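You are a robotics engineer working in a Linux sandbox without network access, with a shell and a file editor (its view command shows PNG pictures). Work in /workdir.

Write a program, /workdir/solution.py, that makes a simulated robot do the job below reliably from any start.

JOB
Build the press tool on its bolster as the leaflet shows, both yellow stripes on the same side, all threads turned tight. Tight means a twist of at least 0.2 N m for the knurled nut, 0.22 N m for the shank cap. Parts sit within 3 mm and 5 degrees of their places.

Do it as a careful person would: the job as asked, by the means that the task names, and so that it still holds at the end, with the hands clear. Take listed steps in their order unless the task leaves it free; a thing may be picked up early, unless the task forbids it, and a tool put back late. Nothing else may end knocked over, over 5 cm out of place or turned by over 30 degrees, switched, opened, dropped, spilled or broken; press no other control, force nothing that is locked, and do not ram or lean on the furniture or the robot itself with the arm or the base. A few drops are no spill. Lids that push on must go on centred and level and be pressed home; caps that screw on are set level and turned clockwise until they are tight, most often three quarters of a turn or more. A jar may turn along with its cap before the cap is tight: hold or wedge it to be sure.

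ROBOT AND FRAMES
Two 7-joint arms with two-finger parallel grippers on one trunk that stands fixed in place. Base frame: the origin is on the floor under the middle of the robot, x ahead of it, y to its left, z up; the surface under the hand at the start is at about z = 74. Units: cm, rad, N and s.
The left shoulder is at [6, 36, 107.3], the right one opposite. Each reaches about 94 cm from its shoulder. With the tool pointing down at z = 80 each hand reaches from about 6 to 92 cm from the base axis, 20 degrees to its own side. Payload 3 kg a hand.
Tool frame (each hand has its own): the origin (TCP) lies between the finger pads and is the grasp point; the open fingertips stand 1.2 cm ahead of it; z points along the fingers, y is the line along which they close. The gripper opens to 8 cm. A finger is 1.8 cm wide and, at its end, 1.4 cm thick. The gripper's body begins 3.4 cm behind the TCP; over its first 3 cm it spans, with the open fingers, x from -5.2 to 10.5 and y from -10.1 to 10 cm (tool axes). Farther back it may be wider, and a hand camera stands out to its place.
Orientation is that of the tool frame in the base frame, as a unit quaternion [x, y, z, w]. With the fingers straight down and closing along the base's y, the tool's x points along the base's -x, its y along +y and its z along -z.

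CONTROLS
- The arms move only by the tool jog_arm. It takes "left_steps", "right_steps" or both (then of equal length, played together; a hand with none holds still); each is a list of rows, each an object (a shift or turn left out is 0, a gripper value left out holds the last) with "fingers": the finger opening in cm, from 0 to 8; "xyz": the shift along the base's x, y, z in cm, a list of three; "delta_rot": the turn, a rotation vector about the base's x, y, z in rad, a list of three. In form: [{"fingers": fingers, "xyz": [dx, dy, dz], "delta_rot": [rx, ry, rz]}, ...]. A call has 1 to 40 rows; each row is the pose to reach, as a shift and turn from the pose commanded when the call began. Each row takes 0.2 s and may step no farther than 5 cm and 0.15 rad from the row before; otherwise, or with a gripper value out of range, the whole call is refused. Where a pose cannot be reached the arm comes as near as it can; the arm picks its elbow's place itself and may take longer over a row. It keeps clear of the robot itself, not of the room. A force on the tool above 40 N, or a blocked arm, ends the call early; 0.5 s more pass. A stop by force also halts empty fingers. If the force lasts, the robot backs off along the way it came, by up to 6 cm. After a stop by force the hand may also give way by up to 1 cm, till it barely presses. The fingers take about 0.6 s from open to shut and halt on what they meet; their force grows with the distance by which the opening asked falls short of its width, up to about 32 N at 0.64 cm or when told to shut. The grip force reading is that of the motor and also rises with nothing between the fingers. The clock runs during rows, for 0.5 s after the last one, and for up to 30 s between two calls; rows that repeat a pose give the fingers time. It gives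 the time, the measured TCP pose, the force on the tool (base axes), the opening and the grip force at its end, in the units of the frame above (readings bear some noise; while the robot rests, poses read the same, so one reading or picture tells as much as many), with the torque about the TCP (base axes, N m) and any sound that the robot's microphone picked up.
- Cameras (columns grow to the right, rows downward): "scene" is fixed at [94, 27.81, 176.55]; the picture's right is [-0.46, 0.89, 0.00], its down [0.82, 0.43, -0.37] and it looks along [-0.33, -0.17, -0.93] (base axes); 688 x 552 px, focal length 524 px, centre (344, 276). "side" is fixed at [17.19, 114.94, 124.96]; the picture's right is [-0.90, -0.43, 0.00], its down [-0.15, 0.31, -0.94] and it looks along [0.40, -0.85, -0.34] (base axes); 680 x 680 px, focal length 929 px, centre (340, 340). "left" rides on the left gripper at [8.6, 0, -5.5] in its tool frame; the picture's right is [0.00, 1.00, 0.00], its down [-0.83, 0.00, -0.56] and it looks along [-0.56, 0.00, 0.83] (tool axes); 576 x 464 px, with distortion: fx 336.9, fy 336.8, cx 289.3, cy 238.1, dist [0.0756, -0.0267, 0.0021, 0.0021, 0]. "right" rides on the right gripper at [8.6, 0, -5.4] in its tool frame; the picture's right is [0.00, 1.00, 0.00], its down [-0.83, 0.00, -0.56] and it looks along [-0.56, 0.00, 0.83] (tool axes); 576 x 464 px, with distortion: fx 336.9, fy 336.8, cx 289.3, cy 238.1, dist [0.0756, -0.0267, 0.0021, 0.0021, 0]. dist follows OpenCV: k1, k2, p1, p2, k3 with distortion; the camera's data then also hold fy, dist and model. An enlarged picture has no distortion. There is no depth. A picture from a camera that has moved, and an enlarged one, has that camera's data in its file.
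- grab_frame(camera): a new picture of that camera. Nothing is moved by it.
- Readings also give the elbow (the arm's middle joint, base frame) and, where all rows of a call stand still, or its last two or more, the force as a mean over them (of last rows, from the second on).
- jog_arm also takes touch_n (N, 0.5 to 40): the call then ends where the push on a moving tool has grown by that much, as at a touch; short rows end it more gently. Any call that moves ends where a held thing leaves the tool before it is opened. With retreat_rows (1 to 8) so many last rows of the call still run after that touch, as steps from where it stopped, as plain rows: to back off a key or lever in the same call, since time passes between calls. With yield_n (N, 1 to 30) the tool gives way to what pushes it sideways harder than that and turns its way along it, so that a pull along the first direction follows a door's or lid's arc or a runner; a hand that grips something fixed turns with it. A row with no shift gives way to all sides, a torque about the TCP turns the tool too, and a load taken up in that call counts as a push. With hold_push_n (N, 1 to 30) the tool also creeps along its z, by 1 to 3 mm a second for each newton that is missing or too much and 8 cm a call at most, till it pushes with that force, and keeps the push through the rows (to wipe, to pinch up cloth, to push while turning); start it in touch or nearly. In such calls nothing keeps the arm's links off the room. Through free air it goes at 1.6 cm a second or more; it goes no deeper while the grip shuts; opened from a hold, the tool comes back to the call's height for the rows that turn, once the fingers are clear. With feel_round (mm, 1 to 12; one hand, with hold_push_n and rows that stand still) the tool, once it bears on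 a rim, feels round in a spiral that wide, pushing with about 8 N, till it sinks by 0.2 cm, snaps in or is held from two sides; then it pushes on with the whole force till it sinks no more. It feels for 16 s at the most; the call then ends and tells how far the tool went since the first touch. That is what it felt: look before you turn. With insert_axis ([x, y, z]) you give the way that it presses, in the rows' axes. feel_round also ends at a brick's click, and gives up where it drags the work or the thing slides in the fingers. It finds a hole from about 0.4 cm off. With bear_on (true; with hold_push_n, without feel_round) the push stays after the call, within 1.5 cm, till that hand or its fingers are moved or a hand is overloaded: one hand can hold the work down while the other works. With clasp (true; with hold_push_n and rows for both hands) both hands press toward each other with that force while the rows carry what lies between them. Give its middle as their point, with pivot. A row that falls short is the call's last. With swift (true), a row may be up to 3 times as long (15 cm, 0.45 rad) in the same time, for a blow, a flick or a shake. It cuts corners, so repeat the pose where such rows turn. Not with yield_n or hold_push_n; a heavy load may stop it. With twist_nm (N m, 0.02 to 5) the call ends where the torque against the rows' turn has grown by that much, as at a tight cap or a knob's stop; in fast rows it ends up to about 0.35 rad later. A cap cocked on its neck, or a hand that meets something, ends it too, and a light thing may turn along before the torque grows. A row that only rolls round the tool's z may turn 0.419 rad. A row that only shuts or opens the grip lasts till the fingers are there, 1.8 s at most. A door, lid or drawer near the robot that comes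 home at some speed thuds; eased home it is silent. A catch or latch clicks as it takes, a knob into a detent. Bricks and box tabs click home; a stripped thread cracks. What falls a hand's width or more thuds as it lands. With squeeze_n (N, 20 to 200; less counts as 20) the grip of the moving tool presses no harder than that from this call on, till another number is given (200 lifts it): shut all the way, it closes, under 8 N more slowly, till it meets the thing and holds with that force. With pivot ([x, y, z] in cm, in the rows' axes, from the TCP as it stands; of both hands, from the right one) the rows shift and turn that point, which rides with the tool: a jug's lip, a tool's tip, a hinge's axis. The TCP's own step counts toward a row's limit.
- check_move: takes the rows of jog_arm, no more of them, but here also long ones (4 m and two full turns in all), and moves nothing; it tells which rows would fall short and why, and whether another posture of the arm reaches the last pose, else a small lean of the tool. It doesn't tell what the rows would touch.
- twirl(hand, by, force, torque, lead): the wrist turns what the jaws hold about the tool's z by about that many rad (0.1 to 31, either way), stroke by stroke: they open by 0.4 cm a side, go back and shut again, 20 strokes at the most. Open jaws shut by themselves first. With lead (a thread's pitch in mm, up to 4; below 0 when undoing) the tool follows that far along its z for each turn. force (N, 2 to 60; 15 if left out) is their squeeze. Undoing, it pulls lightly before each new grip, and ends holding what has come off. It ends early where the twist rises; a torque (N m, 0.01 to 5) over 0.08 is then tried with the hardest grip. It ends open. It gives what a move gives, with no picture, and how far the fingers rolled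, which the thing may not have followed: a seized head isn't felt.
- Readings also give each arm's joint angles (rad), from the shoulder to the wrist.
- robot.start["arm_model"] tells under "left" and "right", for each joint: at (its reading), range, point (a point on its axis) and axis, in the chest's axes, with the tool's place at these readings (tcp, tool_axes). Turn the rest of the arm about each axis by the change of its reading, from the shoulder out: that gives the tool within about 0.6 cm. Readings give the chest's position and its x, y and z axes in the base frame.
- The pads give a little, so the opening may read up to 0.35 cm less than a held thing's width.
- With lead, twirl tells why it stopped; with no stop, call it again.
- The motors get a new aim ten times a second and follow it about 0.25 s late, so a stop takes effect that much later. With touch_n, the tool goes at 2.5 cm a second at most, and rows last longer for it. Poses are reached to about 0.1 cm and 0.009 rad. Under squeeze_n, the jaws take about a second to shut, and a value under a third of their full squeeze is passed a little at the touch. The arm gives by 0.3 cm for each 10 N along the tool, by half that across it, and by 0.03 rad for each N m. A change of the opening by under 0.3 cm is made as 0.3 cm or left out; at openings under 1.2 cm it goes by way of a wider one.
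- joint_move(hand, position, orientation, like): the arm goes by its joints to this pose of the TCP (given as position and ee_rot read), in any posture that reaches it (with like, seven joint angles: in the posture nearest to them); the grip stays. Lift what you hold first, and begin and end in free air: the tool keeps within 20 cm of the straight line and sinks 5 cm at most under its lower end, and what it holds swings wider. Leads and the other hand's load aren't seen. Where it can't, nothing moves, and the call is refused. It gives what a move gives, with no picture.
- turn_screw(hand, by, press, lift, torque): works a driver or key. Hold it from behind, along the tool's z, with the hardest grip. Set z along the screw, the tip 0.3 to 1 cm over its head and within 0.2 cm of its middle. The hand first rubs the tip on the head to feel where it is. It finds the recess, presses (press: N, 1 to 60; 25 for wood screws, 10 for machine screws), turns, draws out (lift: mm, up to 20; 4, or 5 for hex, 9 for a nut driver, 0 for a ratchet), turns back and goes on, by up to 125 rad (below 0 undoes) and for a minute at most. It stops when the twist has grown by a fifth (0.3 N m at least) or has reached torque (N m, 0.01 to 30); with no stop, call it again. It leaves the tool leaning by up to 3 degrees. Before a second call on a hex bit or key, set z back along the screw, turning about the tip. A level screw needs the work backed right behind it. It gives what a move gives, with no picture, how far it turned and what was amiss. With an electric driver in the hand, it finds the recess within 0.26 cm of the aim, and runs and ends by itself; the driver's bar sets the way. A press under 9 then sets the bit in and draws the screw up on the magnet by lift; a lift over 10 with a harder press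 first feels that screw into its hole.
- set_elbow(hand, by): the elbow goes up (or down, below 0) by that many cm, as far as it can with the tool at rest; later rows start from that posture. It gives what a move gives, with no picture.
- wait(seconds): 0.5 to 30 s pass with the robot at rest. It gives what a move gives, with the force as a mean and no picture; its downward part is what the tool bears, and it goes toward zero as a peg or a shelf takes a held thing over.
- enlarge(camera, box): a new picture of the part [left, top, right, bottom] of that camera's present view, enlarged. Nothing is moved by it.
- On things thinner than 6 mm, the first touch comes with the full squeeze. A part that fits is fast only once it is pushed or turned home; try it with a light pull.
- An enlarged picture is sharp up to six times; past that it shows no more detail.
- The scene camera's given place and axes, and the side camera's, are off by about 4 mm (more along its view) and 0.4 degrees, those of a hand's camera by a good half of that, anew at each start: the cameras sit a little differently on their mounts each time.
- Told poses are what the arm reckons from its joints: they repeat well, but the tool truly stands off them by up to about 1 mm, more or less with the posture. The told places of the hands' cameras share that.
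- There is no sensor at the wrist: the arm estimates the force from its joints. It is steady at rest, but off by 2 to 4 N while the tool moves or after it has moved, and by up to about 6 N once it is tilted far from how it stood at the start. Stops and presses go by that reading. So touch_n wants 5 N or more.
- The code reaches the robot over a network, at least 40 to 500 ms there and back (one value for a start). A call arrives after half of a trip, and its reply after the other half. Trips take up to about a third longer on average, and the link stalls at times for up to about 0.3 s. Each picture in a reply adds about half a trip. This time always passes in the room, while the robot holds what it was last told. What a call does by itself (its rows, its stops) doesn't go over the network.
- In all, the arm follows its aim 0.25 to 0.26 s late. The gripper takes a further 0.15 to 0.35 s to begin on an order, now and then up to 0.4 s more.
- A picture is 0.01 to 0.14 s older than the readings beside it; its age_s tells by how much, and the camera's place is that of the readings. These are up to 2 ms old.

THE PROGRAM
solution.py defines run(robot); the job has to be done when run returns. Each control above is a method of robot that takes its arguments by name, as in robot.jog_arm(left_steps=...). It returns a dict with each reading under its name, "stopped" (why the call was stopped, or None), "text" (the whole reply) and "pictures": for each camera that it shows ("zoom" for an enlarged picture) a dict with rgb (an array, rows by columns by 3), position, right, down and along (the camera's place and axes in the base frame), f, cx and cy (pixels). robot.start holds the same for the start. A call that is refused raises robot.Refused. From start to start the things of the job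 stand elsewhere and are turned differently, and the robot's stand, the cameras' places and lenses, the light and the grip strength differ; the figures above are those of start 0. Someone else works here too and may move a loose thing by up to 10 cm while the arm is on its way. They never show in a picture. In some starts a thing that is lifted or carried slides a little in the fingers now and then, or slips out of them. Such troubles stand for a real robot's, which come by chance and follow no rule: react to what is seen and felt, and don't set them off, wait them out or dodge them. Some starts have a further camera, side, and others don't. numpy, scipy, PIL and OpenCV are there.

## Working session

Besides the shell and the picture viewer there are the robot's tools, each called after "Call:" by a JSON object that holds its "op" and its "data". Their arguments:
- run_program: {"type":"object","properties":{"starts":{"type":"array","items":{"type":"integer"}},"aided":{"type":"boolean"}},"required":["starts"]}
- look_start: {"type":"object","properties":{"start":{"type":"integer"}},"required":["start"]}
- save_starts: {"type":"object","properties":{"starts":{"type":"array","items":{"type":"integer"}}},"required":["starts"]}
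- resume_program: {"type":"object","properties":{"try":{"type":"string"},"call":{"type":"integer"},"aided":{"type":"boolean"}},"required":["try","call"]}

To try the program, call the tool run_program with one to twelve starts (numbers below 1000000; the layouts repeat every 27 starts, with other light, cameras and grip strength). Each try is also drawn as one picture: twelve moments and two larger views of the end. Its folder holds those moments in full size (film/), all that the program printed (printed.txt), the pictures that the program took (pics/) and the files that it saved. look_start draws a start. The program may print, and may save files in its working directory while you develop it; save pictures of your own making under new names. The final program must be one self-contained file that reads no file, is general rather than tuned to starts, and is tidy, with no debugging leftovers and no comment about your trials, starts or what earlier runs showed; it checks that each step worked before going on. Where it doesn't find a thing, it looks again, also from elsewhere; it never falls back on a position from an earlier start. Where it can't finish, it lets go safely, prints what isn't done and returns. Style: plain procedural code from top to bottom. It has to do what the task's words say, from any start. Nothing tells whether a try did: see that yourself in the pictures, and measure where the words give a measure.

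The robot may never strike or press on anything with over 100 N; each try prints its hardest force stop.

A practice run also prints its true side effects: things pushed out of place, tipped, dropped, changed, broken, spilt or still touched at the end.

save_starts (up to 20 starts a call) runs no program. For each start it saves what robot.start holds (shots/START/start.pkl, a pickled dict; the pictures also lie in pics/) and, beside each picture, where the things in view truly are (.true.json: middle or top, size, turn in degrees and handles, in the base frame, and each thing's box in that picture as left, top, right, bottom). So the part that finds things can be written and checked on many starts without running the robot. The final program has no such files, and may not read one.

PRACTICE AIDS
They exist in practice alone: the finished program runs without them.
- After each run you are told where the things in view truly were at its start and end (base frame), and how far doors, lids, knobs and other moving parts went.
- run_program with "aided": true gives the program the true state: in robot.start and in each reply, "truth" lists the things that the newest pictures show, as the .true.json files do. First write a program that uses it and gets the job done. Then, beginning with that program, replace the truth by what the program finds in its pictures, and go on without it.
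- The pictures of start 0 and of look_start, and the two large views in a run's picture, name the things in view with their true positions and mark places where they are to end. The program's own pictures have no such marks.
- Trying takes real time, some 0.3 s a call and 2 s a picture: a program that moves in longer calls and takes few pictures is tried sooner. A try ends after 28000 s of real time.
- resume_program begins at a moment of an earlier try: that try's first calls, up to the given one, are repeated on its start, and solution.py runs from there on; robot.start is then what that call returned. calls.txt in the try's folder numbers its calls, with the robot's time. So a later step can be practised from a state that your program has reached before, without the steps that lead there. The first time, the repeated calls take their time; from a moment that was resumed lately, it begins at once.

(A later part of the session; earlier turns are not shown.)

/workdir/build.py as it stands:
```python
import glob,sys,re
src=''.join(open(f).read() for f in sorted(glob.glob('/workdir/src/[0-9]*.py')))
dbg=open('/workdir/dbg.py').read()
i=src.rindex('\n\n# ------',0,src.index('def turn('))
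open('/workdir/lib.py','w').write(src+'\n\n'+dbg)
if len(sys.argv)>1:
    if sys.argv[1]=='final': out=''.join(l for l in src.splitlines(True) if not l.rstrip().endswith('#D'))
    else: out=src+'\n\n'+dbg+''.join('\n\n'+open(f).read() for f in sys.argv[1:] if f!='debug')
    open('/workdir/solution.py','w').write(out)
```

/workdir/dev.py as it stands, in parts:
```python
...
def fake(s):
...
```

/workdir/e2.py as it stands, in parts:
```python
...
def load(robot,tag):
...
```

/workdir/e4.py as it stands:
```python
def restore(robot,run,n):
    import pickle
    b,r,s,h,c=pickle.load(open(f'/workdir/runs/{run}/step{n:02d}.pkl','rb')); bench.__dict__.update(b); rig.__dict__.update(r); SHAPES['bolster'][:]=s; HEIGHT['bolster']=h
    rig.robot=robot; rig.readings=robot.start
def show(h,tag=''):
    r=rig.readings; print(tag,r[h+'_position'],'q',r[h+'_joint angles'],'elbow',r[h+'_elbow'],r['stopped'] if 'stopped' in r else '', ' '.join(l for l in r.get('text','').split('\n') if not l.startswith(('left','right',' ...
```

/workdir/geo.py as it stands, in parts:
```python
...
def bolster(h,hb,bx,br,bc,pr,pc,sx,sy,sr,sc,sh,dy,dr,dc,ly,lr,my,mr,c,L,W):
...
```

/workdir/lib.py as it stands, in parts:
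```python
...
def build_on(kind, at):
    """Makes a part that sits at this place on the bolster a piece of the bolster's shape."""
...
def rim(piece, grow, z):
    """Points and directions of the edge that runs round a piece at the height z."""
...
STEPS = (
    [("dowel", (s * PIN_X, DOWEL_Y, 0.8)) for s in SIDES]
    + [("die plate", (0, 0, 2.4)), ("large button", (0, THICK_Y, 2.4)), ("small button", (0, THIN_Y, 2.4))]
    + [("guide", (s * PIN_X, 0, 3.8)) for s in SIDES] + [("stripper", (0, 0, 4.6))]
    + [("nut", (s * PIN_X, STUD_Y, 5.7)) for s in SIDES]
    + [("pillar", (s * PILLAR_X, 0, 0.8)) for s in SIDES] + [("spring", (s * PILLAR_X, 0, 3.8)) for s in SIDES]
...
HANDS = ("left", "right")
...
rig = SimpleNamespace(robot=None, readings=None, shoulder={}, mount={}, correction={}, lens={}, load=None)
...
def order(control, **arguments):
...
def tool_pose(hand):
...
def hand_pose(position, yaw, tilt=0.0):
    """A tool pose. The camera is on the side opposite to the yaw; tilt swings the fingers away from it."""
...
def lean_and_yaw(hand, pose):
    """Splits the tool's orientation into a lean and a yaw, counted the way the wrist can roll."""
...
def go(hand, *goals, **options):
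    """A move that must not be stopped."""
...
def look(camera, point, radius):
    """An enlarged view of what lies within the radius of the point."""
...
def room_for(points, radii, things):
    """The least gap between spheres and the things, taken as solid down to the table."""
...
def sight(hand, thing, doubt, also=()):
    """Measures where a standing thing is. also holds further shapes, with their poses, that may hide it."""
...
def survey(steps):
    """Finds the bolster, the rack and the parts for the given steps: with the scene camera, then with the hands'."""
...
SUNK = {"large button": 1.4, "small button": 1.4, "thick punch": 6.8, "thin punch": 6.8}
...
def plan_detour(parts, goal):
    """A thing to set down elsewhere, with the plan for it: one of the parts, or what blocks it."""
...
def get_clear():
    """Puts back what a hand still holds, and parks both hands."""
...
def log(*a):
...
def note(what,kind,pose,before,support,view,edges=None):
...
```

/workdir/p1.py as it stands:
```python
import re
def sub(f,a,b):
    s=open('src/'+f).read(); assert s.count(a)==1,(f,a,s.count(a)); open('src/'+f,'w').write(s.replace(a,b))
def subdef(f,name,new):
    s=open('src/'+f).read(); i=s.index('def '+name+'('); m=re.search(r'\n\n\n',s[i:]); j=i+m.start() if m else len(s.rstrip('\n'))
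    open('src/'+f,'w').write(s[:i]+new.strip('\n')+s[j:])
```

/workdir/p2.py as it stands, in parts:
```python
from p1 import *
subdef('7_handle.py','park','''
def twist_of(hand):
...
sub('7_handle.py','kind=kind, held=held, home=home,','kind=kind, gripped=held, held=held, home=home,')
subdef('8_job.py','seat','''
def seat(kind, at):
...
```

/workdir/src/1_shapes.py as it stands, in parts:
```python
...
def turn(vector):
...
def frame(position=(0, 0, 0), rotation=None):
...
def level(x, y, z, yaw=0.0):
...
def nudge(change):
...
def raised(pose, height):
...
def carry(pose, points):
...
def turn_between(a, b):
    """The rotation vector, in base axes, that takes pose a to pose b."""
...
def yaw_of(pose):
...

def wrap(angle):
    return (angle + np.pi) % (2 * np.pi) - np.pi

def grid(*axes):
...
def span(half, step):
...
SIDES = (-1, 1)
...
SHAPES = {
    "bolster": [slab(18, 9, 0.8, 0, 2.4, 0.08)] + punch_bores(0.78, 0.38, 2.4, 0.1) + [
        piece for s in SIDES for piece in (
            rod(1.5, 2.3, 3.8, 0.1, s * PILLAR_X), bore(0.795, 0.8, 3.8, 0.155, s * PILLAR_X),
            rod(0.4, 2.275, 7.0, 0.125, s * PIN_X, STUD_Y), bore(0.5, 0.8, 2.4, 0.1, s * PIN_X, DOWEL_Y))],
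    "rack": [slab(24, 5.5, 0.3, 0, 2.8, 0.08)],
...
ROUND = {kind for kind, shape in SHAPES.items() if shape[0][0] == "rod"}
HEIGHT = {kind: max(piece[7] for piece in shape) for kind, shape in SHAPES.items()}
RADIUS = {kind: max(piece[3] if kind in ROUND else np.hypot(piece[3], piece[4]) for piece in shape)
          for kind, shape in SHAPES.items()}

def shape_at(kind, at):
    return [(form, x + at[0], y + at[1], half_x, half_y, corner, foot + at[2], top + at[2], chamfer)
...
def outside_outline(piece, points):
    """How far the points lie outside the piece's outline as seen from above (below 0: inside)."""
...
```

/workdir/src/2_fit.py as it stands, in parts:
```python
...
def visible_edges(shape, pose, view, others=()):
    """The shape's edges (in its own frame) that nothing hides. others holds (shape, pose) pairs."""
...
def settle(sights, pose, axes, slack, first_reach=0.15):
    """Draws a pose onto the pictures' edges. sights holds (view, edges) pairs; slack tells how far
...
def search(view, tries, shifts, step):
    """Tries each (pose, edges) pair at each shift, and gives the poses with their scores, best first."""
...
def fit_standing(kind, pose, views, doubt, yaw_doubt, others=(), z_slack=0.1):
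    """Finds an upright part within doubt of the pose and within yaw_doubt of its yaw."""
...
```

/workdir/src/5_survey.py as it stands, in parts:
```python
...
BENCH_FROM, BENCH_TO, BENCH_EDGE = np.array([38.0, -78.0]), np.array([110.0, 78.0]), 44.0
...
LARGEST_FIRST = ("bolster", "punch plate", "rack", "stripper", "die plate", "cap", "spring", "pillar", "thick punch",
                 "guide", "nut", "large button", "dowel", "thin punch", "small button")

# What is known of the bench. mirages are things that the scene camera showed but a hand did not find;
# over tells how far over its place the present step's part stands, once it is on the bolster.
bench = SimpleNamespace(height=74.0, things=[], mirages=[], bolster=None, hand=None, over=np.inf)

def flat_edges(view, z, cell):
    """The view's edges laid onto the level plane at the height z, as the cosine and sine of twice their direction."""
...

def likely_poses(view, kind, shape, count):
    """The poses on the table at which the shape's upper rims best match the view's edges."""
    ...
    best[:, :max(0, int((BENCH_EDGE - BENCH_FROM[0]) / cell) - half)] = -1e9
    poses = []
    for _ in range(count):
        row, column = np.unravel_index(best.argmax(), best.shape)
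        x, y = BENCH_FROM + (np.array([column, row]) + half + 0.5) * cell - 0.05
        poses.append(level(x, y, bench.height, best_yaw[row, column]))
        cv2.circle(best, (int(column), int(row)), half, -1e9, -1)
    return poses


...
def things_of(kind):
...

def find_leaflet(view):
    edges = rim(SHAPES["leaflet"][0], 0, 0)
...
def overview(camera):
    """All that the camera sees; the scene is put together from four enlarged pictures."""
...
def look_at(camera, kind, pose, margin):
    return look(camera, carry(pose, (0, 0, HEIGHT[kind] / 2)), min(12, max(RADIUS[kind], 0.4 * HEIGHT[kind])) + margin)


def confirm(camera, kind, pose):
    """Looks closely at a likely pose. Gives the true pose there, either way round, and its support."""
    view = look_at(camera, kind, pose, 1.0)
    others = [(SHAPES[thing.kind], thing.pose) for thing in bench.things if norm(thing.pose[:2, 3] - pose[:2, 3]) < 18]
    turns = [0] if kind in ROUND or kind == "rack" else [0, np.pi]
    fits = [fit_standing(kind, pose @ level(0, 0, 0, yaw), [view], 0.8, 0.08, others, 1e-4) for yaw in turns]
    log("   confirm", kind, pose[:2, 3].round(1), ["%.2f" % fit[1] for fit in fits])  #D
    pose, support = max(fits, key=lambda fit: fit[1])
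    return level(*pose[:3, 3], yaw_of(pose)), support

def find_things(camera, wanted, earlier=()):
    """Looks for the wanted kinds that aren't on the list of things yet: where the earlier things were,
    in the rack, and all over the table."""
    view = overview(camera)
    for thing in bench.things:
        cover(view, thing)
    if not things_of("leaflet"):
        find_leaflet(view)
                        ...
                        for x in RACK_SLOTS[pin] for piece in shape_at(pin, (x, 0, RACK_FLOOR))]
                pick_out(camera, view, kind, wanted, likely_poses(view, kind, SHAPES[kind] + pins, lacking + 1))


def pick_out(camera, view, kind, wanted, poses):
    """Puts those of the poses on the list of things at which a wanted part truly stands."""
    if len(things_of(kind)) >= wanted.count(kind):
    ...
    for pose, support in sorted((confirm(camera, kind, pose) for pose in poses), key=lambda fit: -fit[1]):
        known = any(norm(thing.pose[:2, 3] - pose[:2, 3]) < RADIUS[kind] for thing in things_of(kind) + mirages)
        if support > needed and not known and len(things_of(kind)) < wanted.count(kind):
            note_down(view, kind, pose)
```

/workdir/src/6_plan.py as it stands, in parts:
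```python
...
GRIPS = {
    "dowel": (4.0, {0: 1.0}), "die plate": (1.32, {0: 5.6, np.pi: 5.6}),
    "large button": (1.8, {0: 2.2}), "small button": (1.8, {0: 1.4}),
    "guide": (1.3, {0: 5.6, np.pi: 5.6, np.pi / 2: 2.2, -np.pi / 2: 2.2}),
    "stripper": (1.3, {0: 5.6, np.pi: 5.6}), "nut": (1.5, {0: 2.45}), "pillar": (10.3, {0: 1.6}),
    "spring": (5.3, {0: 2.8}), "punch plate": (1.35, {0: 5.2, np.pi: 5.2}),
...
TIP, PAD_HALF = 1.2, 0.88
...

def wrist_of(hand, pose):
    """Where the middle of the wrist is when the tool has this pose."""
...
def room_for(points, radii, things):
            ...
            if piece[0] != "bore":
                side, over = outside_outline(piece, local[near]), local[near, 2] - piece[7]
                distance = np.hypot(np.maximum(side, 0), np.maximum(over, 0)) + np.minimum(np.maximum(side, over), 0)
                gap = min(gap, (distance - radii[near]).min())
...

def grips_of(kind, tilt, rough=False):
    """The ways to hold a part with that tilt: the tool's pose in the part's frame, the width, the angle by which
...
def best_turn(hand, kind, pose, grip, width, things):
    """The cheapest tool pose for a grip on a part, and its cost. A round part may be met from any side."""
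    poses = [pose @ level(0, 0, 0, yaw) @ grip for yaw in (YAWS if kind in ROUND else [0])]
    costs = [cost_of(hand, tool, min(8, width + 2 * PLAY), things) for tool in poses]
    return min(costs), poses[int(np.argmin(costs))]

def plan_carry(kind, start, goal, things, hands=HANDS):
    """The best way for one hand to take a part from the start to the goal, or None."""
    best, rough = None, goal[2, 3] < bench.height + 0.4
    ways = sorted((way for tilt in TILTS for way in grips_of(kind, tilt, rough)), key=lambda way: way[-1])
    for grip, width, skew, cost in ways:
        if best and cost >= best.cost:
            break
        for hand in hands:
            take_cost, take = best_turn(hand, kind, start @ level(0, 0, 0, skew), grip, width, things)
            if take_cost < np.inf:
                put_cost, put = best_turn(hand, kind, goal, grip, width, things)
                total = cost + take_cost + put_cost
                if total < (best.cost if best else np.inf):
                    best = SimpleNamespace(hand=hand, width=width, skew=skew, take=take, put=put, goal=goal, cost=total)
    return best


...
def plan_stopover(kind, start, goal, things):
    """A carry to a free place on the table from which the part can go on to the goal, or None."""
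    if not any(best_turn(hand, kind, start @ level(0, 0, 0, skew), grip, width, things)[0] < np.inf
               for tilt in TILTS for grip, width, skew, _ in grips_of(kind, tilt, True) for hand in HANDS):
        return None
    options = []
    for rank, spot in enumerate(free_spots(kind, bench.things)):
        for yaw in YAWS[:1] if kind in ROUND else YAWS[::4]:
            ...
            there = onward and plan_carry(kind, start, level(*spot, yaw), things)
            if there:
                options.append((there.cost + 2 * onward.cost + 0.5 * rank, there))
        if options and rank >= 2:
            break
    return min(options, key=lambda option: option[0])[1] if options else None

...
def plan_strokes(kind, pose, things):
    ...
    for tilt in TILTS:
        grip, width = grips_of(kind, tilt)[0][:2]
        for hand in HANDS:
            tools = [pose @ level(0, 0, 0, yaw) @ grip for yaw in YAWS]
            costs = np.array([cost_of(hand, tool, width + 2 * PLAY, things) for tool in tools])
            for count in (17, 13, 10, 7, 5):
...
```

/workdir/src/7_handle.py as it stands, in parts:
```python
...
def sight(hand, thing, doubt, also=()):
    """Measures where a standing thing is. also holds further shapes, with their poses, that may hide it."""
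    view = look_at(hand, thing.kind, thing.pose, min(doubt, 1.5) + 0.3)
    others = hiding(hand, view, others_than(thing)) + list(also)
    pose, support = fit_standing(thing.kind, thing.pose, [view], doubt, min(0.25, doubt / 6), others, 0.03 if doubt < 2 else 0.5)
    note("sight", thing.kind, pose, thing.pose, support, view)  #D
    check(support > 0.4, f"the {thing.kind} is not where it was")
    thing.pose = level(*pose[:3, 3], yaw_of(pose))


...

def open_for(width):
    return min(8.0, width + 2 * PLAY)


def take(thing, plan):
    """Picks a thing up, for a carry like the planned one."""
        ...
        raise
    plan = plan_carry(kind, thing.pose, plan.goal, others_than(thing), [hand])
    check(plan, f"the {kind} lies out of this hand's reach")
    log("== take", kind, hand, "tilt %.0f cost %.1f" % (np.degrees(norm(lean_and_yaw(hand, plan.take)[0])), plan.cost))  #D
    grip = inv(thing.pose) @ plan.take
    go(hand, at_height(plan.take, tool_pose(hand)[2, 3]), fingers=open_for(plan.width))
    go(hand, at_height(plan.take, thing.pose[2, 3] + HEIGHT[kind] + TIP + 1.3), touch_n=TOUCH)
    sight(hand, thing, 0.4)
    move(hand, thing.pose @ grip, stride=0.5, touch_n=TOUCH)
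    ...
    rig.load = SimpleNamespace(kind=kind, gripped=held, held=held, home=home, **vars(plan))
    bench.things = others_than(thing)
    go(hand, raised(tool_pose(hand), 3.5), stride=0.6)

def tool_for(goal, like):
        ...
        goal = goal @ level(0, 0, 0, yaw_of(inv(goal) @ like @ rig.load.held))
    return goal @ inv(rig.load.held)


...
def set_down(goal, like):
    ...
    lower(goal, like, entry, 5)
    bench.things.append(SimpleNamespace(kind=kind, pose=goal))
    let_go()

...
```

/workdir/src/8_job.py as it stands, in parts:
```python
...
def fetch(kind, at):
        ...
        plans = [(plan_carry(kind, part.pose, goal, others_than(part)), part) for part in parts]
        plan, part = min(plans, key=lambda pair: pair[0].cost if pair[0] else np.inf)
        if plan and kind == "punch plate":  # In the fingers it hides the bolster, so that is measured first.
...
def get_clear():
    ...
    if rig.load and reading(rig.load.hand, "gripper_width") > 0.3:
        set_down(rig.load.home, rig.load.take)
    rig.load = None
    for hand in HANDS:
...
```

```bash
cd /workdir && rm -rf src_bak3 && cp -r src src_bak3 && cat > p7.py <<'EOF'
from p1 import *
# ---- shapes
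sub('1_shapes.py','''def wrap(angle):''','''def is_upright(pose):
    return pose[2, 2] > 0.7


def wrap(angle):''')
sub('1_shapes.py','''def shape_at(kind, at):''','''def middle_of(kind, pose):
    return carry(pose, (0, 0, HEIGHT[kind] / 2))


def half_widths(kind):
    return np.array([RADIUS[kind]] * 2 if kind in ROUND else SHAPES[kind][0][3:5])


def rests_of(kind):
    """The poses in which a part can lie when it has fallen over: its top toward x, its middle over the origin."""
    sideways = [turn((0, np.pi / 2, 0)) @ turn((0, 0, spin)) for spin in ([0] if kind in ROUND else span(np.pi / 2, np.pi / 2))]
    return [frame((-HEIGHT[kind] / 2, 0, np.abs(rotation[2, :2]) @ half_widths(kind)), rotation) for rotation in sideways]


def shape_at(kind, at):''')
# ---- fit
subdef('2_fit.py','fit_standing','''
def fit_resting(kind, pose, view, doubt, yaw_doubt, others=(), z_slack=0.1):
    """Finds a part that stands or lies as in the pose, within doubt of its place and yaw_doubt of its yaw."""
    shape, middle = SHAPES[kind], frame(middle_of(kind, pose))
    size = RADIUS[kind] if is_upright(pose) else max(RADIUS[kind], HEIGHT[kind] / 2)
    yaw_doubt = 0 if kind in ROUND and is_upright(pose) else yaw_doubt
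    step = max(0.06, doubt / 16, yaw_doubt * size / 30)
    tries = [middle @ level(0, 0, 0, yaw) @ inv(middle) @ pose for yaw in span(yaw_doubt, 1.5 * step / size)]
    edges = visible_edges(shape, pose, view, others)
    tries = [(turned, edges if yaw_doubt < 0.3 else visible_edges(shape, turned, view, others)) for turned in tries]
    results = [found for _, found in search(view, tries, grid(span(doubt, step), span(doubt, step), [0]), step)]
    slack = np.array([1, 1, z_slack, 0.003, 0.003, 0.1 if yaw_doubt else 1e-5])
    fits = []
    for found in results[:1] + [other for other in results if norm(turn_between(results[0], other)) > 1][:1]:
        for reach in (2 * step, 0.1):
            sights = [(view, visible_edges(shape, found, view, others))]
            found, support = settle(sights, found, frame(found[:3, 3]), slack, reach)
        fits.append((found, support))
    found, support = max(fits, key=lambda fit: fit[1])
    return frame(found[:3, 3], turn(turn_between(pose, found) * (0, 0, 1)) @ pose[:3, :3]), support
''')
# ---- survey
sub('5_survey.py','''# What is known of the bench. mirages are things that the scene camera showed but a hand did not find;
# over tells how far over its place the present step's part stands, once it is on the bolster.
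bench = SimpleNamespace(height=74.0, things=[], mirages=[], bolster=None, hand=None, over=np.inf)''',
'''# What is known of the bench. mirages are things that the scene camera showed but a hand did not find; untouched is
# that camera's first picture; taken is the pose from which a part was last picked up; over tells how far over its
# place the present step's part stands, once it is on the bolster.
bench = SimpleNamespace(height=74.0, things=[], mirages=[], untouched=None, taken=np.eye(4), bolster=None, hand=None, over=np.inf)''')
sub('5_survey.py','''    poses = []
    for _ in range(count):
        row, column = np.unravel_index(best.argmax(), best.shape)
        x, y = BENCH_FROM + (np.array([column, row]) + half + 0.5) * cell - 0.05
        poses.append(level(x, y, bench.height, best_yaw[row, column]))
        cv2.circle(best, (int(column), int(row)), half, -1e9, -1)
    return poses
''','''    return [level(*(BENCH_FROM + (np.array([column, row]) + half + 0.5) * cell - 0.05), bench.height, best_yaw[row, column])
            for row, column in peaks(best, count, half)]


def fallen_poses(view, kind):
    """The poses in which a fallen part best matches the places where the scene shows edges that are new."""
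    size = max(RADIUS[kind], HEIGHT[kind] / 2)
    untouched = SimpleNamespace(**{**vars(view), "tones": bench.untouched})
    now, before = (norm(flat_edges(picture, bench.height + 1, 0.1), axis=2) for picture in (view, untouched))
    new = cv2.GaussianBlur(np.maximum(now - cv2.dilate(before, np.ones((5, 5))) - 0.1, 0), (0, 0), 7 * size)
    poses = []
    for row, column in peaks(new, 3 * new.any(), int(20 * size)):
        spot = level(*(BENCH_FROM + 0.1 * np.array([column, row])), bench.height)
        close = look("scene", carry(spot, (0, 0, 1)), size + 2.5)
        fits = [fit_resting(kind, spot @ rest, close, 1.2 + size / 3, np.pi, shapes_near(spot), 1e-4) for rest in rests_of(kind)]
        pose = max(fits, key=lambda fit: fit[1])[0]
        note("fallen", kind, pose, spot, max(fit[1] for fit in fits), close)  #D
        # A plate's faces look alike, so it is taken to have turned as little as it can since it was picked up.
        flipped = pose @ frame((0, 0, HEIGHT[kind]), turn((0, np.pi, 0)))
        poses.append(min([pose] if kind in ROUND else [pose, flipped], key=lambda way: norm(turn_between(bench.taken, way))))
    return poses
''')
sub('5_survey.py','''def likely_poses(view, kind, shape, count):''','''def peaks(scores, count, apart):
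    """The rows and columns of the highest scores that lie so far apart."""
    scores, found = scores.copy(), []
    for _ in range(count):
        found.append(np.unravel_index(scores.argmax(), scores.shape))
        cv2.circle(scores, (int(found[-1][1]), int(found[-1][0])), apart, -1e9, -1)
    return found


def likely_poses(view, kind, shape, count):''')
sub('5_survey.py','''def find_leaflet(view):''','''def shapes_near(pose):
    return [(SHAPES[thing.kind], thing.pose) for thing in bench.things if norm(thing.pose[:2, 3] - pose[:2, 3]) < 18]


def find_leaflet(view):''')
sub('5_survey.py','look(camera, carry(pose, (0, 0, HEIGHT[kind] / 2)),','look(camera, middle_of(kind, pose),')
subdef('5_survey.py','confirm','''
def confirm(camera, kind, pose):
    """Looks closely at a likely pose. Gives the true pose there, either way round, and its support."""
    view = look_at(camera, kind, pose, 1.0)
    turns = [0] if kind in ROUND or kind == "rack" or not is_upright(pose) else [0, np.pi]
    fits = [fit_resting(kind, pose @ level(0, 0, 0, yaw), view, 0.8, 0.08, shapes_near(pose), 1e-4) for yaw in turns]
    log("   confirm", kind, pose[:2, 3].round(1), "" if is_upright(pose) else "fallen", ["%.2f" % fit[1] for fit in fits])  #D
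    return max(fits, key=lambda fit: fit[1])
''')
sub('5_survey.py','''    """Looks for the wanted kinds that aren't on the list of things yet: where the earlier things were,
    in the rack, and all over the table."""
    view = overview(camera)
''','''    """Looks for the wanted kinds that aren't on the list of things yet: where the earlier things were,
    in the rack, all over the table, and at last fallen over."""
    view = overview(camera)
    if bench.untouched is None:
        bench.untouched = view.tones
''')
sub('5_survey.py','''likely_poses(view, kind, SHAPES[kind] + pins, lacking + 1))
''','''likely_poses(view, kind, SHAPES[kind] + pins, lacking + 1))
    for kind in LARGEST_FIRST:
        if camera == "scene" and kind in GRIPS and len(things_of(kind)) < wanted.count(kind):
            pick_out(camera, view, kind, wanted, fallen_poses(view, kind))
''')
sub('5_survey.py','''        known = any(norm(thing.pose[:2, 3] - pose[:2, 3]) < RADIUS[kind] for thing in things_of(kind) + mirages)
''','''        known = any(norm(thing.pose[:2, 3] - pose[:2, 3]) < RADIUS[kind] and is_upright(thing.pose) == is_upright(pose)
                    for thing in things_of(kind) + mirages)
''')
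# ---- plan
sub('6_plan.py','''                side, over = outside_outline(piece, local[near]), local[near, 2] - piece[7]
''','''                side, over = outside_outline(piece, local[near]), np.maximum(local[near, 2] - piece[7], -2 - local[near, 2])
''')
subdef('6_plan.py','grips_of','''
def tips_below(tool):
    """How far the lowest corner of the fingertips is below the TCP."""
    return -TIP * tool[2, 2] + PAD_HALF * abs(tool[2, 0])


def way_of(grip, width, cost, skew=0.0, lean=np.eye(4)):
    """A way to carry a part: the tool's pose in the part's frame, the width that the fingers meet, a cost, the angle
    by which the closing fingers turn the part, and the pose against its goal in which it is let go."""
    return SimpleNamespace(grip=grip, width=width, cost=cost, skew=skew, lean=lean)


def grips_of(kind, tilt, rough=False):
    """The ways to hold a standing part with that tilt. Rough grips, askew or with the fingers wide open,
    only do for setting it down elsewhere."""
    height, widths = GRIPS[kind]
    if height < 2:
        height += tips_below(hand_pose((0, 0, 0), 0, tilt)) - TIP
    ways = [(yaw, width, 0, 0) for yaw, width in widths.items()]
    if rough and kind not in ROUND:
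        ways += [(yaw, width / np.cos(skew) + 2 * PAD_HALF * np.tan(abs(skew)), skew, 18 * abs(skew))
                 for yaw, width in widths.items() for skew in (-0.44, -0.22, 0.22, 0.44)]
        ways += [(np.pi / 2 * side, 7.6, 0, 3) for side in SIDES if kind in ("die plate", "stripper")]
    return [way_of(hand_pose((0, 0, height), yaw, tilt), width, cost + 12 * abs(tilt), skew) for yaw, width, skew, cost in ways]


def rightings_of(kind, pose):
    """The ways to stand a fallen part up. The hand meets it leaning over its top end, and swings till the part
    is near enough to upright to drop onto its foot."""
    length, depth = HEIGHT[kind], np.abs(pose[2, :2]) @ half_widths(kind)
    width = GRIPS[kind][1][0] if kind in ROUND else 2 * (half_widths(kind).sum() - depth)
    edge = level(*(pose[:3, 3] - (0, 0, depth)), np.arctan2(pose[1, 2], pose[0, 2]))
    lying = inv(edge) @ pose
    standing = nudge([0, 0, 0, 0, -np.pi / 2, 0]) @ lying
    ways = []
    for tilt in np.radians([-45, -36, -27, 12, 23]) if width < 7.7 else ():
        tool = hand_pose((max(length / 2, length - 1.2), 0, 0), np.pi * (tilt > 0), tilt)
        tool = raised(tool, max(depth, 2 * depth - 2.4, tips_below(tool) + 0.1))
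        for short in np.array([0, 0.25, 0.5]) * np.arctan2(2 * depth, length):
            swing = nudge([0, 0, 0, 0, short - np.pi / 2, 0])
            swing = raised(swing, max(0, tips_below(swing @ tool) + 0.1 - (swing @ tool)[2, 3]))
            cost = 6 * (tilt ** 2 + (np.pi / 2 - short - abs(tilt)) ** 2) + 3 * short * length / depth
            ways.append(way_of(inv(lying) @ tool, width, cost, lean=inv(standing) @ swing @ lying))
    return ways


def ways_to_carry(kind, pose, rough):
    if is_upright(pose):
        return [way for tilt in TILTS for way in grips_of(kind, tilt, rough)]
    return rightings_of(kind, pose) if rough else []
''')
sub('6_plan.py','''A round part may be met from any side."""
    poses = [pose @ level(0, 0, 0, yaw) @ grip for yaw in (YAWS if kind in ROUND else [0])]''','''A round one that stands may be met from any side."""
    poses = [pose @ level(0, 0, 0, yaw) @ grip for yaw in (YAWS if kind in ROUND and is_upright(pose) else [0])]''')
subdef('6_plan.py','plan_carry','''
def plan_carry(kind, start, goal, things, hands=HANDS):
    """The best way for one hand to take a part from the start to the goal, or None."""
    best = None
    for way in sorted(ways_to_carry(kind, start, goal[2, 3] < bench.height + 0.4), key=lambda way: way.cost):
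        if best and way.cost >= best.total:
            break
        for hand in hands:
            take_cost, take = best_turn(hand, kind, start @ level(0, 0, 0, way.skew), way.grip, way.width, things)
            if take_cost < np.inf:
                put_cost, put = best_turn(hand, kind, goal, way.lean @ way.grip, way.width, things)
                total = way.cost + take_cost + put_cost
                if total < (best.total if best else np.inf):
                    best = SimpleNamespace(hand=hand, take=take, put=put, goal=goal, total=total, **vars(way))
    return best
''')
sub('6_plan.py','''    if not any(best_turn(hand, kind, start @ level(0, 0, 0, skew), grip, width, things)[0] < np.inf
               for tilt in TILTS for grip, width, skew, _ in grips_of(kind, tilt, True) for hand in HANDS):''',
'''    if not any(best_turn(hand, kind, start @ level(0, 0, 0, way.skew), way.grip, way.width, things)[0] < np.inf
               for way in ways_to_carry(kind, start, True) for hand in HANDS):''')
sub('6_plan.py','there.cost + 2 * onward.cost','there.total + 2 * onward.total')
sub('6_plan.py','''        grip, width = grips_of(kind, tilt)[0][:2]
        for hand in HANDS:
            tools = [pose @ level(0, 0, 0, yaw) @ grip for yaw in YAWS]
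            costs = np.array([cost_of(hand, tool, width + 2 * PLAY, things) for tool in tools])''','''        way = grips_of(kind, tilt)[0]
        for hand in HANDS:
            tools = [pose @ level(0, 0, 0, yaw) @ way.grip for yaw in YAWS]
            costs = np.array([cost_of(hand, tool, open_for(way.width), things) for tool in tools])''')
sub('6_plan.py','cost_of(hand, tool, min(8, width + 2 * PLAY), things)','cost_of(hand, tool, open_for(width), things)')
sub('7_handle.py','''def open_for(width):
    return min(8.0, width + 2 * PLAY)


''','')
sub('6_plan.py','''def wrist_of(hand, pose):''','''def open_for(width):
    return min(8.0, width + 2 * PLAY)


def wrist_of(hand, pose):''')
# ---- handle
sub('7_handle.py','"""Measures where a standing thing is.','"""Measures where a thing on the bench is.')
sub('7_handle.py','fit_standing(thing.kind, thing.pose, [view], doubt','fit_resting(thing.kind, thing.pose, view, doubt')
sub('7_handle.py','    thing.pose = level(*pose[:3, 3], yaw_of(pose))\n','    thing.pose = pose\n')
sub('7_handle.py',')[0])), plan.cost))  #D',')[0])), plan.total), "" if is_upright(thing.pose) else "fallen, put tilt %.0f" % np.degrees(norm(lean_and_yaw(hand, plan.put)[0])))  #D')
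sub('7_handle.py','''    go(hand, at_height(plan.take, thing.pose[2, 3] + HEIGHT[kind] + TIP + 1.3), touch_n=TOUCH)
''','''    top = thing.pose[2, 3] + (HEIGHT[kind] if is_upright(thing.pose) else thing.pose[2, 3] - bench.height)
    go(hand, at_height(plan.take, top + TIP + 1.3), touch_n=TOUCH)
''')
sub('7_handle.py','''    bench.things = others_than(thing)
    go(hand, raised(tool_pose(hand), 3.5), stride=0.6)''','''    bench.things, bench.taken = others_than(thing), home
    go(hand, raised(tool_pose(hand), 3.5), stride=0.6)''')
sub('7_handle.py','''    return goal @ inv(rig.load.held)
''','''    return goal @ rig.load.lean @ inv(rig.load.held)
''')
sub('8_job.py','pair[0].cost if','pair[0].total if')
sub('8_job.py','''        set_down(rig.load.home, rig.load.take)
''','''        rig.load.lean = np.eye(4)
        set_down(rig.load.home, rig.load.take)
''')
EOF
python3 p7.py && python3 build.py && cat t_plan.py
```

```text
from dev import *
import time,sys,copy
S0=list(SHAPES['bolster'])
for s in map(int,sys.argv[1:]):
    SHAPES['bolster'][:]=S0; HEIGHT['bolster']=7
    fake(s); bench.things=[SimpleNamespace(kind=k,pose=T) for k,T in pickle.load(open(f'lay/{s}.pkl','rb'))]; bench.bolster=[t for t in bench.things if t.kind=='bolster'][0]; out=[]; t0=time.time()
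    tl=lambda h,T:int(round(np.degrees(np.arcsin(-T[2,0]))))
    for kind,at in STEPS:
        seat=bench.bolster.pose@level(*at); goal=raised(seat,.8*(kind in SUNK))
        try:
          for k in range(6):
            parts=[t for t in bench.things if t.kind==kind]
            if not parts: break
            p,th=min([(plan_carry(kind,t.pose,goal,others_than(t)),t) for t in parts],key=lambda x:x[0].cost if x[0] else 1e9)
            if p:
                if p.cost>4.5: out.append('%s:%s%d(%.0f)'%(kind,p.hand[0],tl(p.hand,p.take),p.cost))
                bench.things=others_than(th); break
            th,p=plan_detour(parts,goal); out.append('DETOUR %s %s%d(%.0f)'%(th.kind,p.hand[0],tl(p.hand,p.take),p.cost)); th.pose=p.goal
          if kind in PITCH:
            h,T,st=plan_strokes(kind,seat,bench.things)
            if st<2.9 or tl(h,T): out.append('turn %s %s%d %.1f'%(kind,h[0],tl(h,T),st))
          if kind in PUSH_FITS:
            h,T=plan_press(kind,seat,bench.things)
            if tl(h,T): out.append('press %s %d'%(kind,tl(h,T)))
        except Trouble as e: out.append('FAIL '+str(e))
        build_on(kind,at)
    print(s,'%.0fs'%(time.time()-t0),', '.join(out),flush=True)
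```

```bash
cd /workdir && sed -i 's/\.cost/.total/g' t_plan.py && cat > t_fall.py <<'EOF'
from dev import *
import time,sys
S0=list(SHAPES['bolster'])
rng=np.random.default_rng(1)
tl=lambda T:int(round(np.degrees(np.arcsin(-T[2,0]))))
def low(kind,T): return min(carry(T,rim(p,0,z)[0])[:,2].min() for p in SHAPES[kind] for z in p[6:8])-74
for s in map(int,sys.argv[1:]):
    for kind in ('spring','small button','large button','nut','die plate','guide','cap','dowel'):
        SHAPES['bolster'][:]=S0; HEIGHT['bolster']=7
        fake(s); bench.things=[SimpleNamespace(kind=k,pose=T) for k,T in pickle.load(open(f'lay/{s}.pkl','rb'))]; bench.bolster=things_of('bolster')[0]
        for k,at in STEPS:
            if k==kind: break
            if things_of(k): bench.things=others_than(things_of(k)[0])
            build_on(k,at)
        if not things_of(kind): continue
        th=things_of(kind)[0]; p0=th.pose
        for _ in range(100):
            R=rests_of(kind); P=level(*(p0[:2,3]+rng.normal(0,3,2)),74,rng.uniform(-3.14,3.14))@R[rng.integers(len(R))]
            pts=carry(P,np.vstack([rim(p,0,z)[0] for p in SHAPES[kind] for z in p[6:8]]))
            if room_for(pts,np.zeros(len(pts)),others_than(th))>0.05: break
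        th.pose=P; t0=time.time(); goal=raised(bench.bolster.pose@level(*at),.8*(kind in SUNK))
        try:
            t,p=plan_detour([th],goal)
            if t is th:
                rel=p.put@inv(p.grip)
                print(s,kind,P[:2,3].round(0),p.hand,'take',tl(p.take),'z %.2f'%(p.take[2,3]-74),'put',tl(p.put),'z %.2f'%(p.put[2,3]-74),'lean %.0f'%np.degrees(np.arccos(min(1,rel[2,2]))),'low %.2f'%low(kind,rel),'w %.1f total %.1f'%(p.width,p.total),'%.0fs'%(time.time()-t0),flush=True)
            else: print(s,kind,P[:2,3].round(0),'blocker',t.kind,'%.0fs'%(time.time()-t0),flush=True)
        except Trouble as e: print(s,kind,P[:2,3].round(0),'FAIL',e,'%.0fs'%(time.time()-t0),flush=True)
EOF
(python3 t_fall.py 0 1 2 > /tmp/a.txt & python3 t_fall.py 3 4 5 > /tmp/b.txt; wait); cat /tmp/a.txt /tmp/b.txt
```

```text
0 spring [ 68. -29.] right take 23 z 1.55 put -52 z 4.07 lean 15 low 0.00 w 2.8 total 8.7 2s
0 small button [65. 45.] left take -45 z 1.57 put 22 z 1.55 lean 23 low 0.30 w 1.4 total 8.7 2s
0 large button [54. 11.] blocker cap 2s
0 nut [ 82. -27.] FAIL no hand can get at the nut 0s
0 die plate [63. 29.] left take -27 z 3.20 put 25 z 2.52 lean 38 low 0.00 w 7.6 total 3.7 2s
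0 guide [93. 34.] FAIL no hand can get at the guide 0s
0 cap [57.  3.] FAIL no hand can get at the cap 0s
0 dowel [75. 30.] FAIL no hand can get at the dowel 0s
1 spring [63.  7.] left take -45 z 1.57 put 38 z 3.97 lean 7 low 0.00 w 2.8 total 7.8 4s
1 small button [51. -9.] left take 23 z 1.55 put -45 z 1.57 lean 23 low 0.33 w 1.4 total 7.0 3s
1 large button [69. 26.] blocker pillar 3s
1 nut [45. 11.] right take -36 z 1.59 put 25 z 1.56 lean 29 low 0.24 w 2.5 total 5.6 2s
1 die plate [60. 14.] left take -27 z 5.20 put 23 z 3.87 lean 40 low 0.00 w 5.6 total 3.1 1s
1 guide [84.  3.] FAIL no hand can get at the guide 0s
1 cap [ 63. -20.] FAIL no hand can get at the cap 0s
1 dowel [70. 19.] FAIL no hand can get at the dowel 0s
2 spring [74.  3.] FAIL no hand can get at the spring 0s
2 small button [67. 37.] left take 23 z 1.55 put -44 z 1.57 lean 23 low 0.33 w 1.4 total 7.0 2s
2 large button [85. 41.] blocker pillar 11s
2 nut [ 78. -40.] right take 12 z 1.46 put -49 z 1.55 lean 29 low 0.29 w 2.5 total 11.3 1s
2 die plate [71. 17.] left take -27 z 3.20 put 25 z 2.52 lean 38 low 0.00 w 7.6 total 3.5 2s
2 guide [68.  4.] left take -36 z 1.59 put 19 z 1.52 lean 35 low 0.28 w 5.6 total 4.6 1s
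2 cap [ 81. -35.] FAIL no hand can get at the cap 0s
2 dowel [76. 28.] FAIL no hand can get at the dowel 0s
3 spring [ 59. -32.] right take 23 z 1.55 put -52 z 4.07 lean 15 low 0.00 w 2.8 total 8.7 3s
3 small button [58. 15.] right take 23 z 1.55 put -44 z 1.57 lean 23 low 0.33 w 1.4 total 7.0 3s
3 large button [81. 41.] FAIL no hand can get at the large button 0s
3 nut [ 57. -13.] right take -36 z 1.59 put 25 z 1.56 lean 29 low 0.24 w 2.5 total 5.6 2s
3 die plate [56. 27.] left take -27 z 3.20 put 25 z 2.52 lean 38 low 0.00 w 7.6 total 3.5 2s
3 guide [63. -2.] FAIL no hand can get at the guide 0s
3 cap [ 58. -43.] right take -36 z 3.00 put 31 z 5.03 lean 23 low 0.00 w 2.5 total 6.7 0s
3 dowel [77. 17.] FAIL no hand can get at the dowel 0s
4 spring [ 80. -21.] right take 23 z 1.55 put -52 z 4.07 lean 15 low 0.00 w 2.8 total 8.7 2s
4 small button [51.  6.] left take 23 z 1.55 put -45 z 1.57 lean 23 low 0.33 w 1.4 total 7.0 2s
4 large button [52. 15.] left take -36 z 1.59 put 25 z 1.56 lean 29 low 0.18 w 2.2 total 5.5 1s
4 nut [ 53. -40.] right take -36 z 1.59 put 25 z 1.56 lean 29 low 0.24 w 2.5 total 6.3 2s
4 die plate [55. 16.] left take -27 z 5.20 put 23 z 3.87 lean 40 low 0.00 w 5.6 total 3.2 1s
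4 guide [53. 26.] left take 23 z 3.20 put -26 z 2.40 lean 41 low 0.00 w 2.2 total 2.9 1s
4 cap [ 50. -17.] right take -36 z 3.00 put 31 z 5.03 lean 23 low 0.00 w 2.5 total 6.5 1s
4 dowel [72. 12.] FAIL no hand can get at the dowel 0s
5 spring [ 60. -27.] right take 23 z 1.55 put -52 z 4.07 lean 15 low 0.00 w 2.8 total 8.7 3s
5 small button [69. 38.] left take 23 z 1.55 put -44 z 1.57 lean 23 low 0.33 w 1.4 total 7.7 1s
5 large button [70. 44.] left take 12 z 1.46 put -49 z 1.55 lean 29 low 0.24 w 2.2 total 12.1 1s
5 nut [84.  8.] FAIL no hand can get at the nut 0s
5 die plate [53. 34.] left take -27 z 5.20 put 23 z 3.87 lean 40 low -0.00 w 5.6 total 3.1 2s
5 guide [67. 50.] left take 23 z 3.20 put -26 z 2.40 lean 41 low 0.00 w 2.2 total 2.9 1s
5 cap [ 69. -42.] right take -36 z 3.00 put 31 z 5.03 lean 23 low 0.00 w 2.5 total 6.6 1s
5 dowel [87. 27.] FAIL no hand can get at the dowel 0s
```

```bash
cd /workdir && cat > p8.py <<'EOF'
from p1 import *
subdef('6_plan.py','rightings_of','''
def rightings_of(kind, pose):
    """The ways to stand a fallen part up: the hand meets it leaning over its top end, and swings till the part
    is near enough to upright to drop onto its foot. Failing those, it is only laid down where there is more room."""
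    length, depth = HEIGHT[kind], np.abs(pose[2, :2]) @ half_widths(kind)
    width = GRIPS[kind][1][0] if kind in ROUND else 2 * (half_widths(kind).sum() - depth)
    lying = inv(level(*(pose[:3, 3] - (0, 0, depth)), np.arctan2(pose[1, 2], pose[0, 2]))) @ pose
    standing = nudge([0, 0, 0, 0, -np.pi / 2, 0]) @ lying
    tipping = np.arctan2(2 * depth, length)
    ways = []
    for yaw, tilt in grid([0, np.pi], [*TILTS, -np.pi / 4]):
        tool = hand_pose((max(length / 2, length - 1.2), 0, 0), yaw, tilt)
        tool = raised(tool, max(depth, 2 * depth - 2.4, tips_below(tool) + 0.1))
        for lean, cost in ((0, 0), (tipping / 4, 1), (tipping / 2, 2), (np.pi / 2, 30)):
            swing = nudge([0, 0, 0, 0, lean - np.pi / 2, 0])
            swing = raised(swing, max(0, tips_below(swing @ tool) + 0.1 - (swing @ tool)[2, 3]))
            last_tilt = np.arccos(np.clip(-(swing @ tool)[2, 2], -1, 1))
            if last_tilt < 0.95 and width < 7.7:
                ways.append(way_of(inv(lying) @ tool, width, cost + 6 * (tilt ** 2 + last_tilt ** 2), 0, inv(standing) @ swing @ lying))
    return ways
''')
sub('7_handle.py','''    bench.things.append(SimpleNamespace(kind=kind, pose=goal))
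''','''    pose = tool_for(goal, like) @ rig.load.held
    bench.things.append(SimpleNamespace(kind=kind, pose=goal if is_upright(pose) else pose))
''')
EOF
python3 p8.py && python3 build.py && python3 - <<'EOF'
s=open('t_fall.py').read()
s=s.replace("""            if t is th:
                rel=p.put@inv(p.grip)
""","""            if t is th:
                rel=p.put@inv(p.grip)
                if not is_upright(rel):
                    print('   shift',tl(p.take),end=' '); th.pose=rel; t,p=plan_detour([th],goal); rel=p.put@inv(p.grip)
""")
open('t_fall.py','w').write(s)
EOF
(python3 t_fall.py 0 1 2 > /tmp/a.txt & python3 t_fall.py 3 4 5 > /tmp/b.txt; wait); cat /tmp/a.txt /tmp/b.txt | grep -e shift -e FAIL -e blocker -e spring
```

```text
0 spring [ 68. -29.] right take 23 z 1.55 put -52 z 4.07 lean 15 low 0.00 w 2.8 total 8.0 2s
0 large button [54. 11.] blocker cap 3s
   shift 0 0 nut [ 82. -27.] left take 23 z 1.55 put -38 z 1.59 lean 29 low 0.28 w 2.5 total 5.7 2s
0 guide [93. 34.] FAIL no hand can get at the guide 0s
   shift -45 0 cap [57.  3.] right take 23 z 3.00 put -45 z 5.03 lean 23 low 0.00 w 2.5 total 6.6 2s
0 dowel [75. 30.] FAIL no hand can get at the dowel 1s
1 spring [63.  7.] left take -45 z 1.57 put 38 z 3.97 lean 7 low 0.00 w 2.8 total 7.5 4s
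   shift 0 1 large button [69. 26.] left take 0 z 1.30 put 0 z 1.30 lean 90 low 0.00 w 2.2 total 30.0 3s
1 guide [84.  3.] FAIL no hand can get at the guide 0s
   shift 12 1 cap [ 63. -20.] right take -36 z 3.00 put 31 z 5.03 lean 23 low 0.00 w 2.5 total 6.2 2s
1 dowel [70. 19.] blocker pillar 3s
   shift 6 2 spring [74.  3.] left take 0 z 1.40 put 0 z 1.40 lean 90 low 0.00 w 2.8 total 30.1 6s
   shift -12 2 large button [85. 41.] left take -36 z 1.59 put 25 z 1.56 lean 29 low 0.18 w 2.2 total 5.7 3s
   shift -27 2 die plate [71. 17.] left take -31 z 3.20 put 21 z 2.52 lean 38 low 0.00 w 7.6 total 4.8 6s
   shift 6 2 cap [ 81. -35.] left take 23 z 3.00 put -44 z 5.03 lean 23 low 0.00 w 2.5 total 6.6 2s
2 dowel [76. 28.] FAIL no hand can get at the dowel 1s
3 spring [ 59. -32.] right take 23 z 1.55 put -52 z 4.07 lean 15 low 0.00 w 2.8 total 8.0 3s
   shift 0 3 large button [81. 41.] right take 23 z 1.55 put -38 z 1.59 lean 29 low 0.23 w 2.2 total 5.7 7s
   shift 0 3 guide [63. -2.] right take -31 z 1.58 put 24 z 1.55 lean 35 low 0.32 w 5.6 total 4.9 4s
3 dowel [77. 17.] FAIL no hand can get at the dowel 0s
4 spring [ 80. -21.] right take 23 z 1.55 put -52 z 4.07 lean 15 low 0.00 w 2.8 total 8.0 2s
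4 dowel [72. 12.] FAIL no hand can get at the dowel 1s
5 spring [ 60. -27.] right take 23 z 1.55 put -52 z 4.07 lean 15 low 0.00 w 2.8 total 8.0 3s
   shift 18 5 nut [84.  8.] left take -36 z 1.59 put 25 z 1.56 lean 29 low 0.24 w 2.5 total 5.6 3s
5 dowel [87. 27.] FAIL no hand can get at the dowel 1s
```

```bash
cd /workdir && python3 - <<'EOF'
from p1 import *
sub('6_plan.py','''    options = []
    for rank, spot in enumerate(free_spots(kind, bench.things)):''','''    best, least = None, np.inf
    for rank, spot in enumerate(free_spots(kind, bench.things)):''')
sub('6_plan.py','''            if there:
                options.append((there.total + 2 * onward.total + 0.5 * rank, there))
        if options and rank >= 2:
            break
    return min(options, key=lambda option: option[0])[1] if options else None''','''            if there and there.total + 2 * onward.total + 0.5 * rank < least:
                best, least = there, there.total + 2 * onward.total + 0.5 * rank
        if least < 30 and rank >= 2:
            break
    return best''')
EOF
python3 build.py; (python3 t_fall.py 0 1 2 > /tmp/a.txt & python3 t_fall.py 6 7 8 > /tmp/b.txt; wait); cat /tmp/a.txt /tmp/b.txt | grep -e shift -e FAIL -e blocker -e spring
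cat > e6.py <<'EOF'
def run(robot):
    import pickle
    best=None
    for r in ('036_start31','036_start40','036_start44','036_start59'):
        b,g,s,h,c=pickle.load(open(f'/workdir/runs/{r}/step00.pkl','rb'))
        if abs(g['readings']['t']-robot.start['t'])<3 and (best is None or abs(g['readings']['t']-robot.start['t'])<best[0]): best=(abs(g['readings']['t']-robot.start['t']),r)
    print(best); restore(robot,best[1],0); bench.untouched=bench.first.astype(np.float32)
    steps=[s for s in STEPS]
    if '31' in best[1]: steps=[s for i,s in enumerate(STEPS) if i!=13]
    for attempt in range(4):
        try:
            get_clear(); survey(steps)
            print([(t.kind,t.pose[:2,3].round(1)) for t in bench.things if not is_upright(t.pose)],len(bench.things))
            for _ in range(6):
                fallen=[t for t in bench.things if t.kind in GRIPS and not is_upright(t.pose)]
                if not fallen: break
                th=fallen[0]; goal=raised(bench.bolster.pose@level(*dict(STEPS)[th.kind]),.8*(th.kind in SUNK))
                thing,plan=plan_detour([th],goal); take(thing,plan); show(plan.hand,'took'); set_down(rig.load.goal,rig.load.put); show(plan.hand,'put')
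                print(thing.kind,'set at',bench.things[-1].pose[:3,3],is_upright(bench.things[-1].pose)); order('wait',seconds=1)
                sight(plan.hand,bench.things[-1],1.6)
            break
        except Trouble as e: print('TROUBLE',e)
    get_clear()
EOF
python3 build.py e4.py e6.py
```

```text
0 spring [ 68. -29.] right take 23 z 1.55 put -52 z 4.07 lean 15 low 0.00 w 2.8 total 8.0 2s
0 large button [54. 11.] blocker cap 3s
   shift 0 0 nut [ 82. -27.] left take 23 z 1.55 put -38 z 1.59 lean 29 low 0.28 w 2.5 total 5.7 4s
0 guide [93. 34.] FAIL no hand can get at the guide 0s
   shift -45 0 cap [57.  3.] right take 23 z 3.00 put -45 z 5.03 lean 23 low 0.00 w 2.5 total 6.6 3s
0 dowel [75. 30.] FAIL no hand can get at the dowel 1s
1 spring [63.  7.] left take -45 z 1.57 put 38 z 3.97 lean 7 low 0.00 w 2.8 total 7.5 4s
   shift 0 1 large button [69. 26.] left take 0 z 1.30 put 0 z 1.30 lean 90 low 0.00 w 2.2 total 30.0 8s
1 guide [84.  3.] FAIL no hand can get at the guide 0s
   shift 12 1 cap [ 63. -20.] right take -36 z 3.00 put 31 z 5.03 lean 23 low 0.00 w 2.5 total 6.2 4s
1 dowel [70. 19.] blocker pillar 5s
   shift 6 2 spring [74.  3.] left take 0 z 1.40 put 0 z 1.40 lean 90 low 0.00 w 2.8 total 30.1 15s
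   shift -12 2 large button [85. 41.] left take -36 z 1.59 put 25 z 1.56 lean 29 low 0.18 w 2.2 total 5.7 6s
   shift 6 2 cap [ 81. -35.] left take 23 z 3.00 put -44 z 5.03 lean 23 low 0.00 w 2.5 total 6.6 4s
2 dowel [76. 28.] FAIL no hand can get at the dowel 1s
   shift 0 6 spring [83. 18.] left take 0 z 1.40 put 0 z 1.40 lean 90 low 0.00 w 2.8 total 30.0 15s
   shift 0 6 nut [54.  1.] right take -36 z 1.59 put 25 z 1.56 lean 29 low 0.24 w 2.5 total 5.6 9s
6 dowel [75. 34.] FAIL no hand can get at the dowel 1s
7 spring [52.  3.] left take -45 z 1.57 put 38 z 3.97 lean 7 low 0.00 w 2.8 total 7.5 4s
7 small button [82. 14.] blocker thick punch 8s
7 nut [52.  2.] blocker spring 5s
7 dowel [72. 30.] FAIL no hand can get at the dowel 1s
8 spring [ 57. -17.] right take -45 z 1.57 put 38 z 3.97 lean 7 low 0.00 w 2.8 total 7.5 4s
8 small button [87.  1.] FAIL no hand can get at the small button 0s
8 guide [92. 26.] FAIL no hand can get at the guide 0s
8 dowel [81. 17.] FAIL no hand can get at the dowel 0s
```

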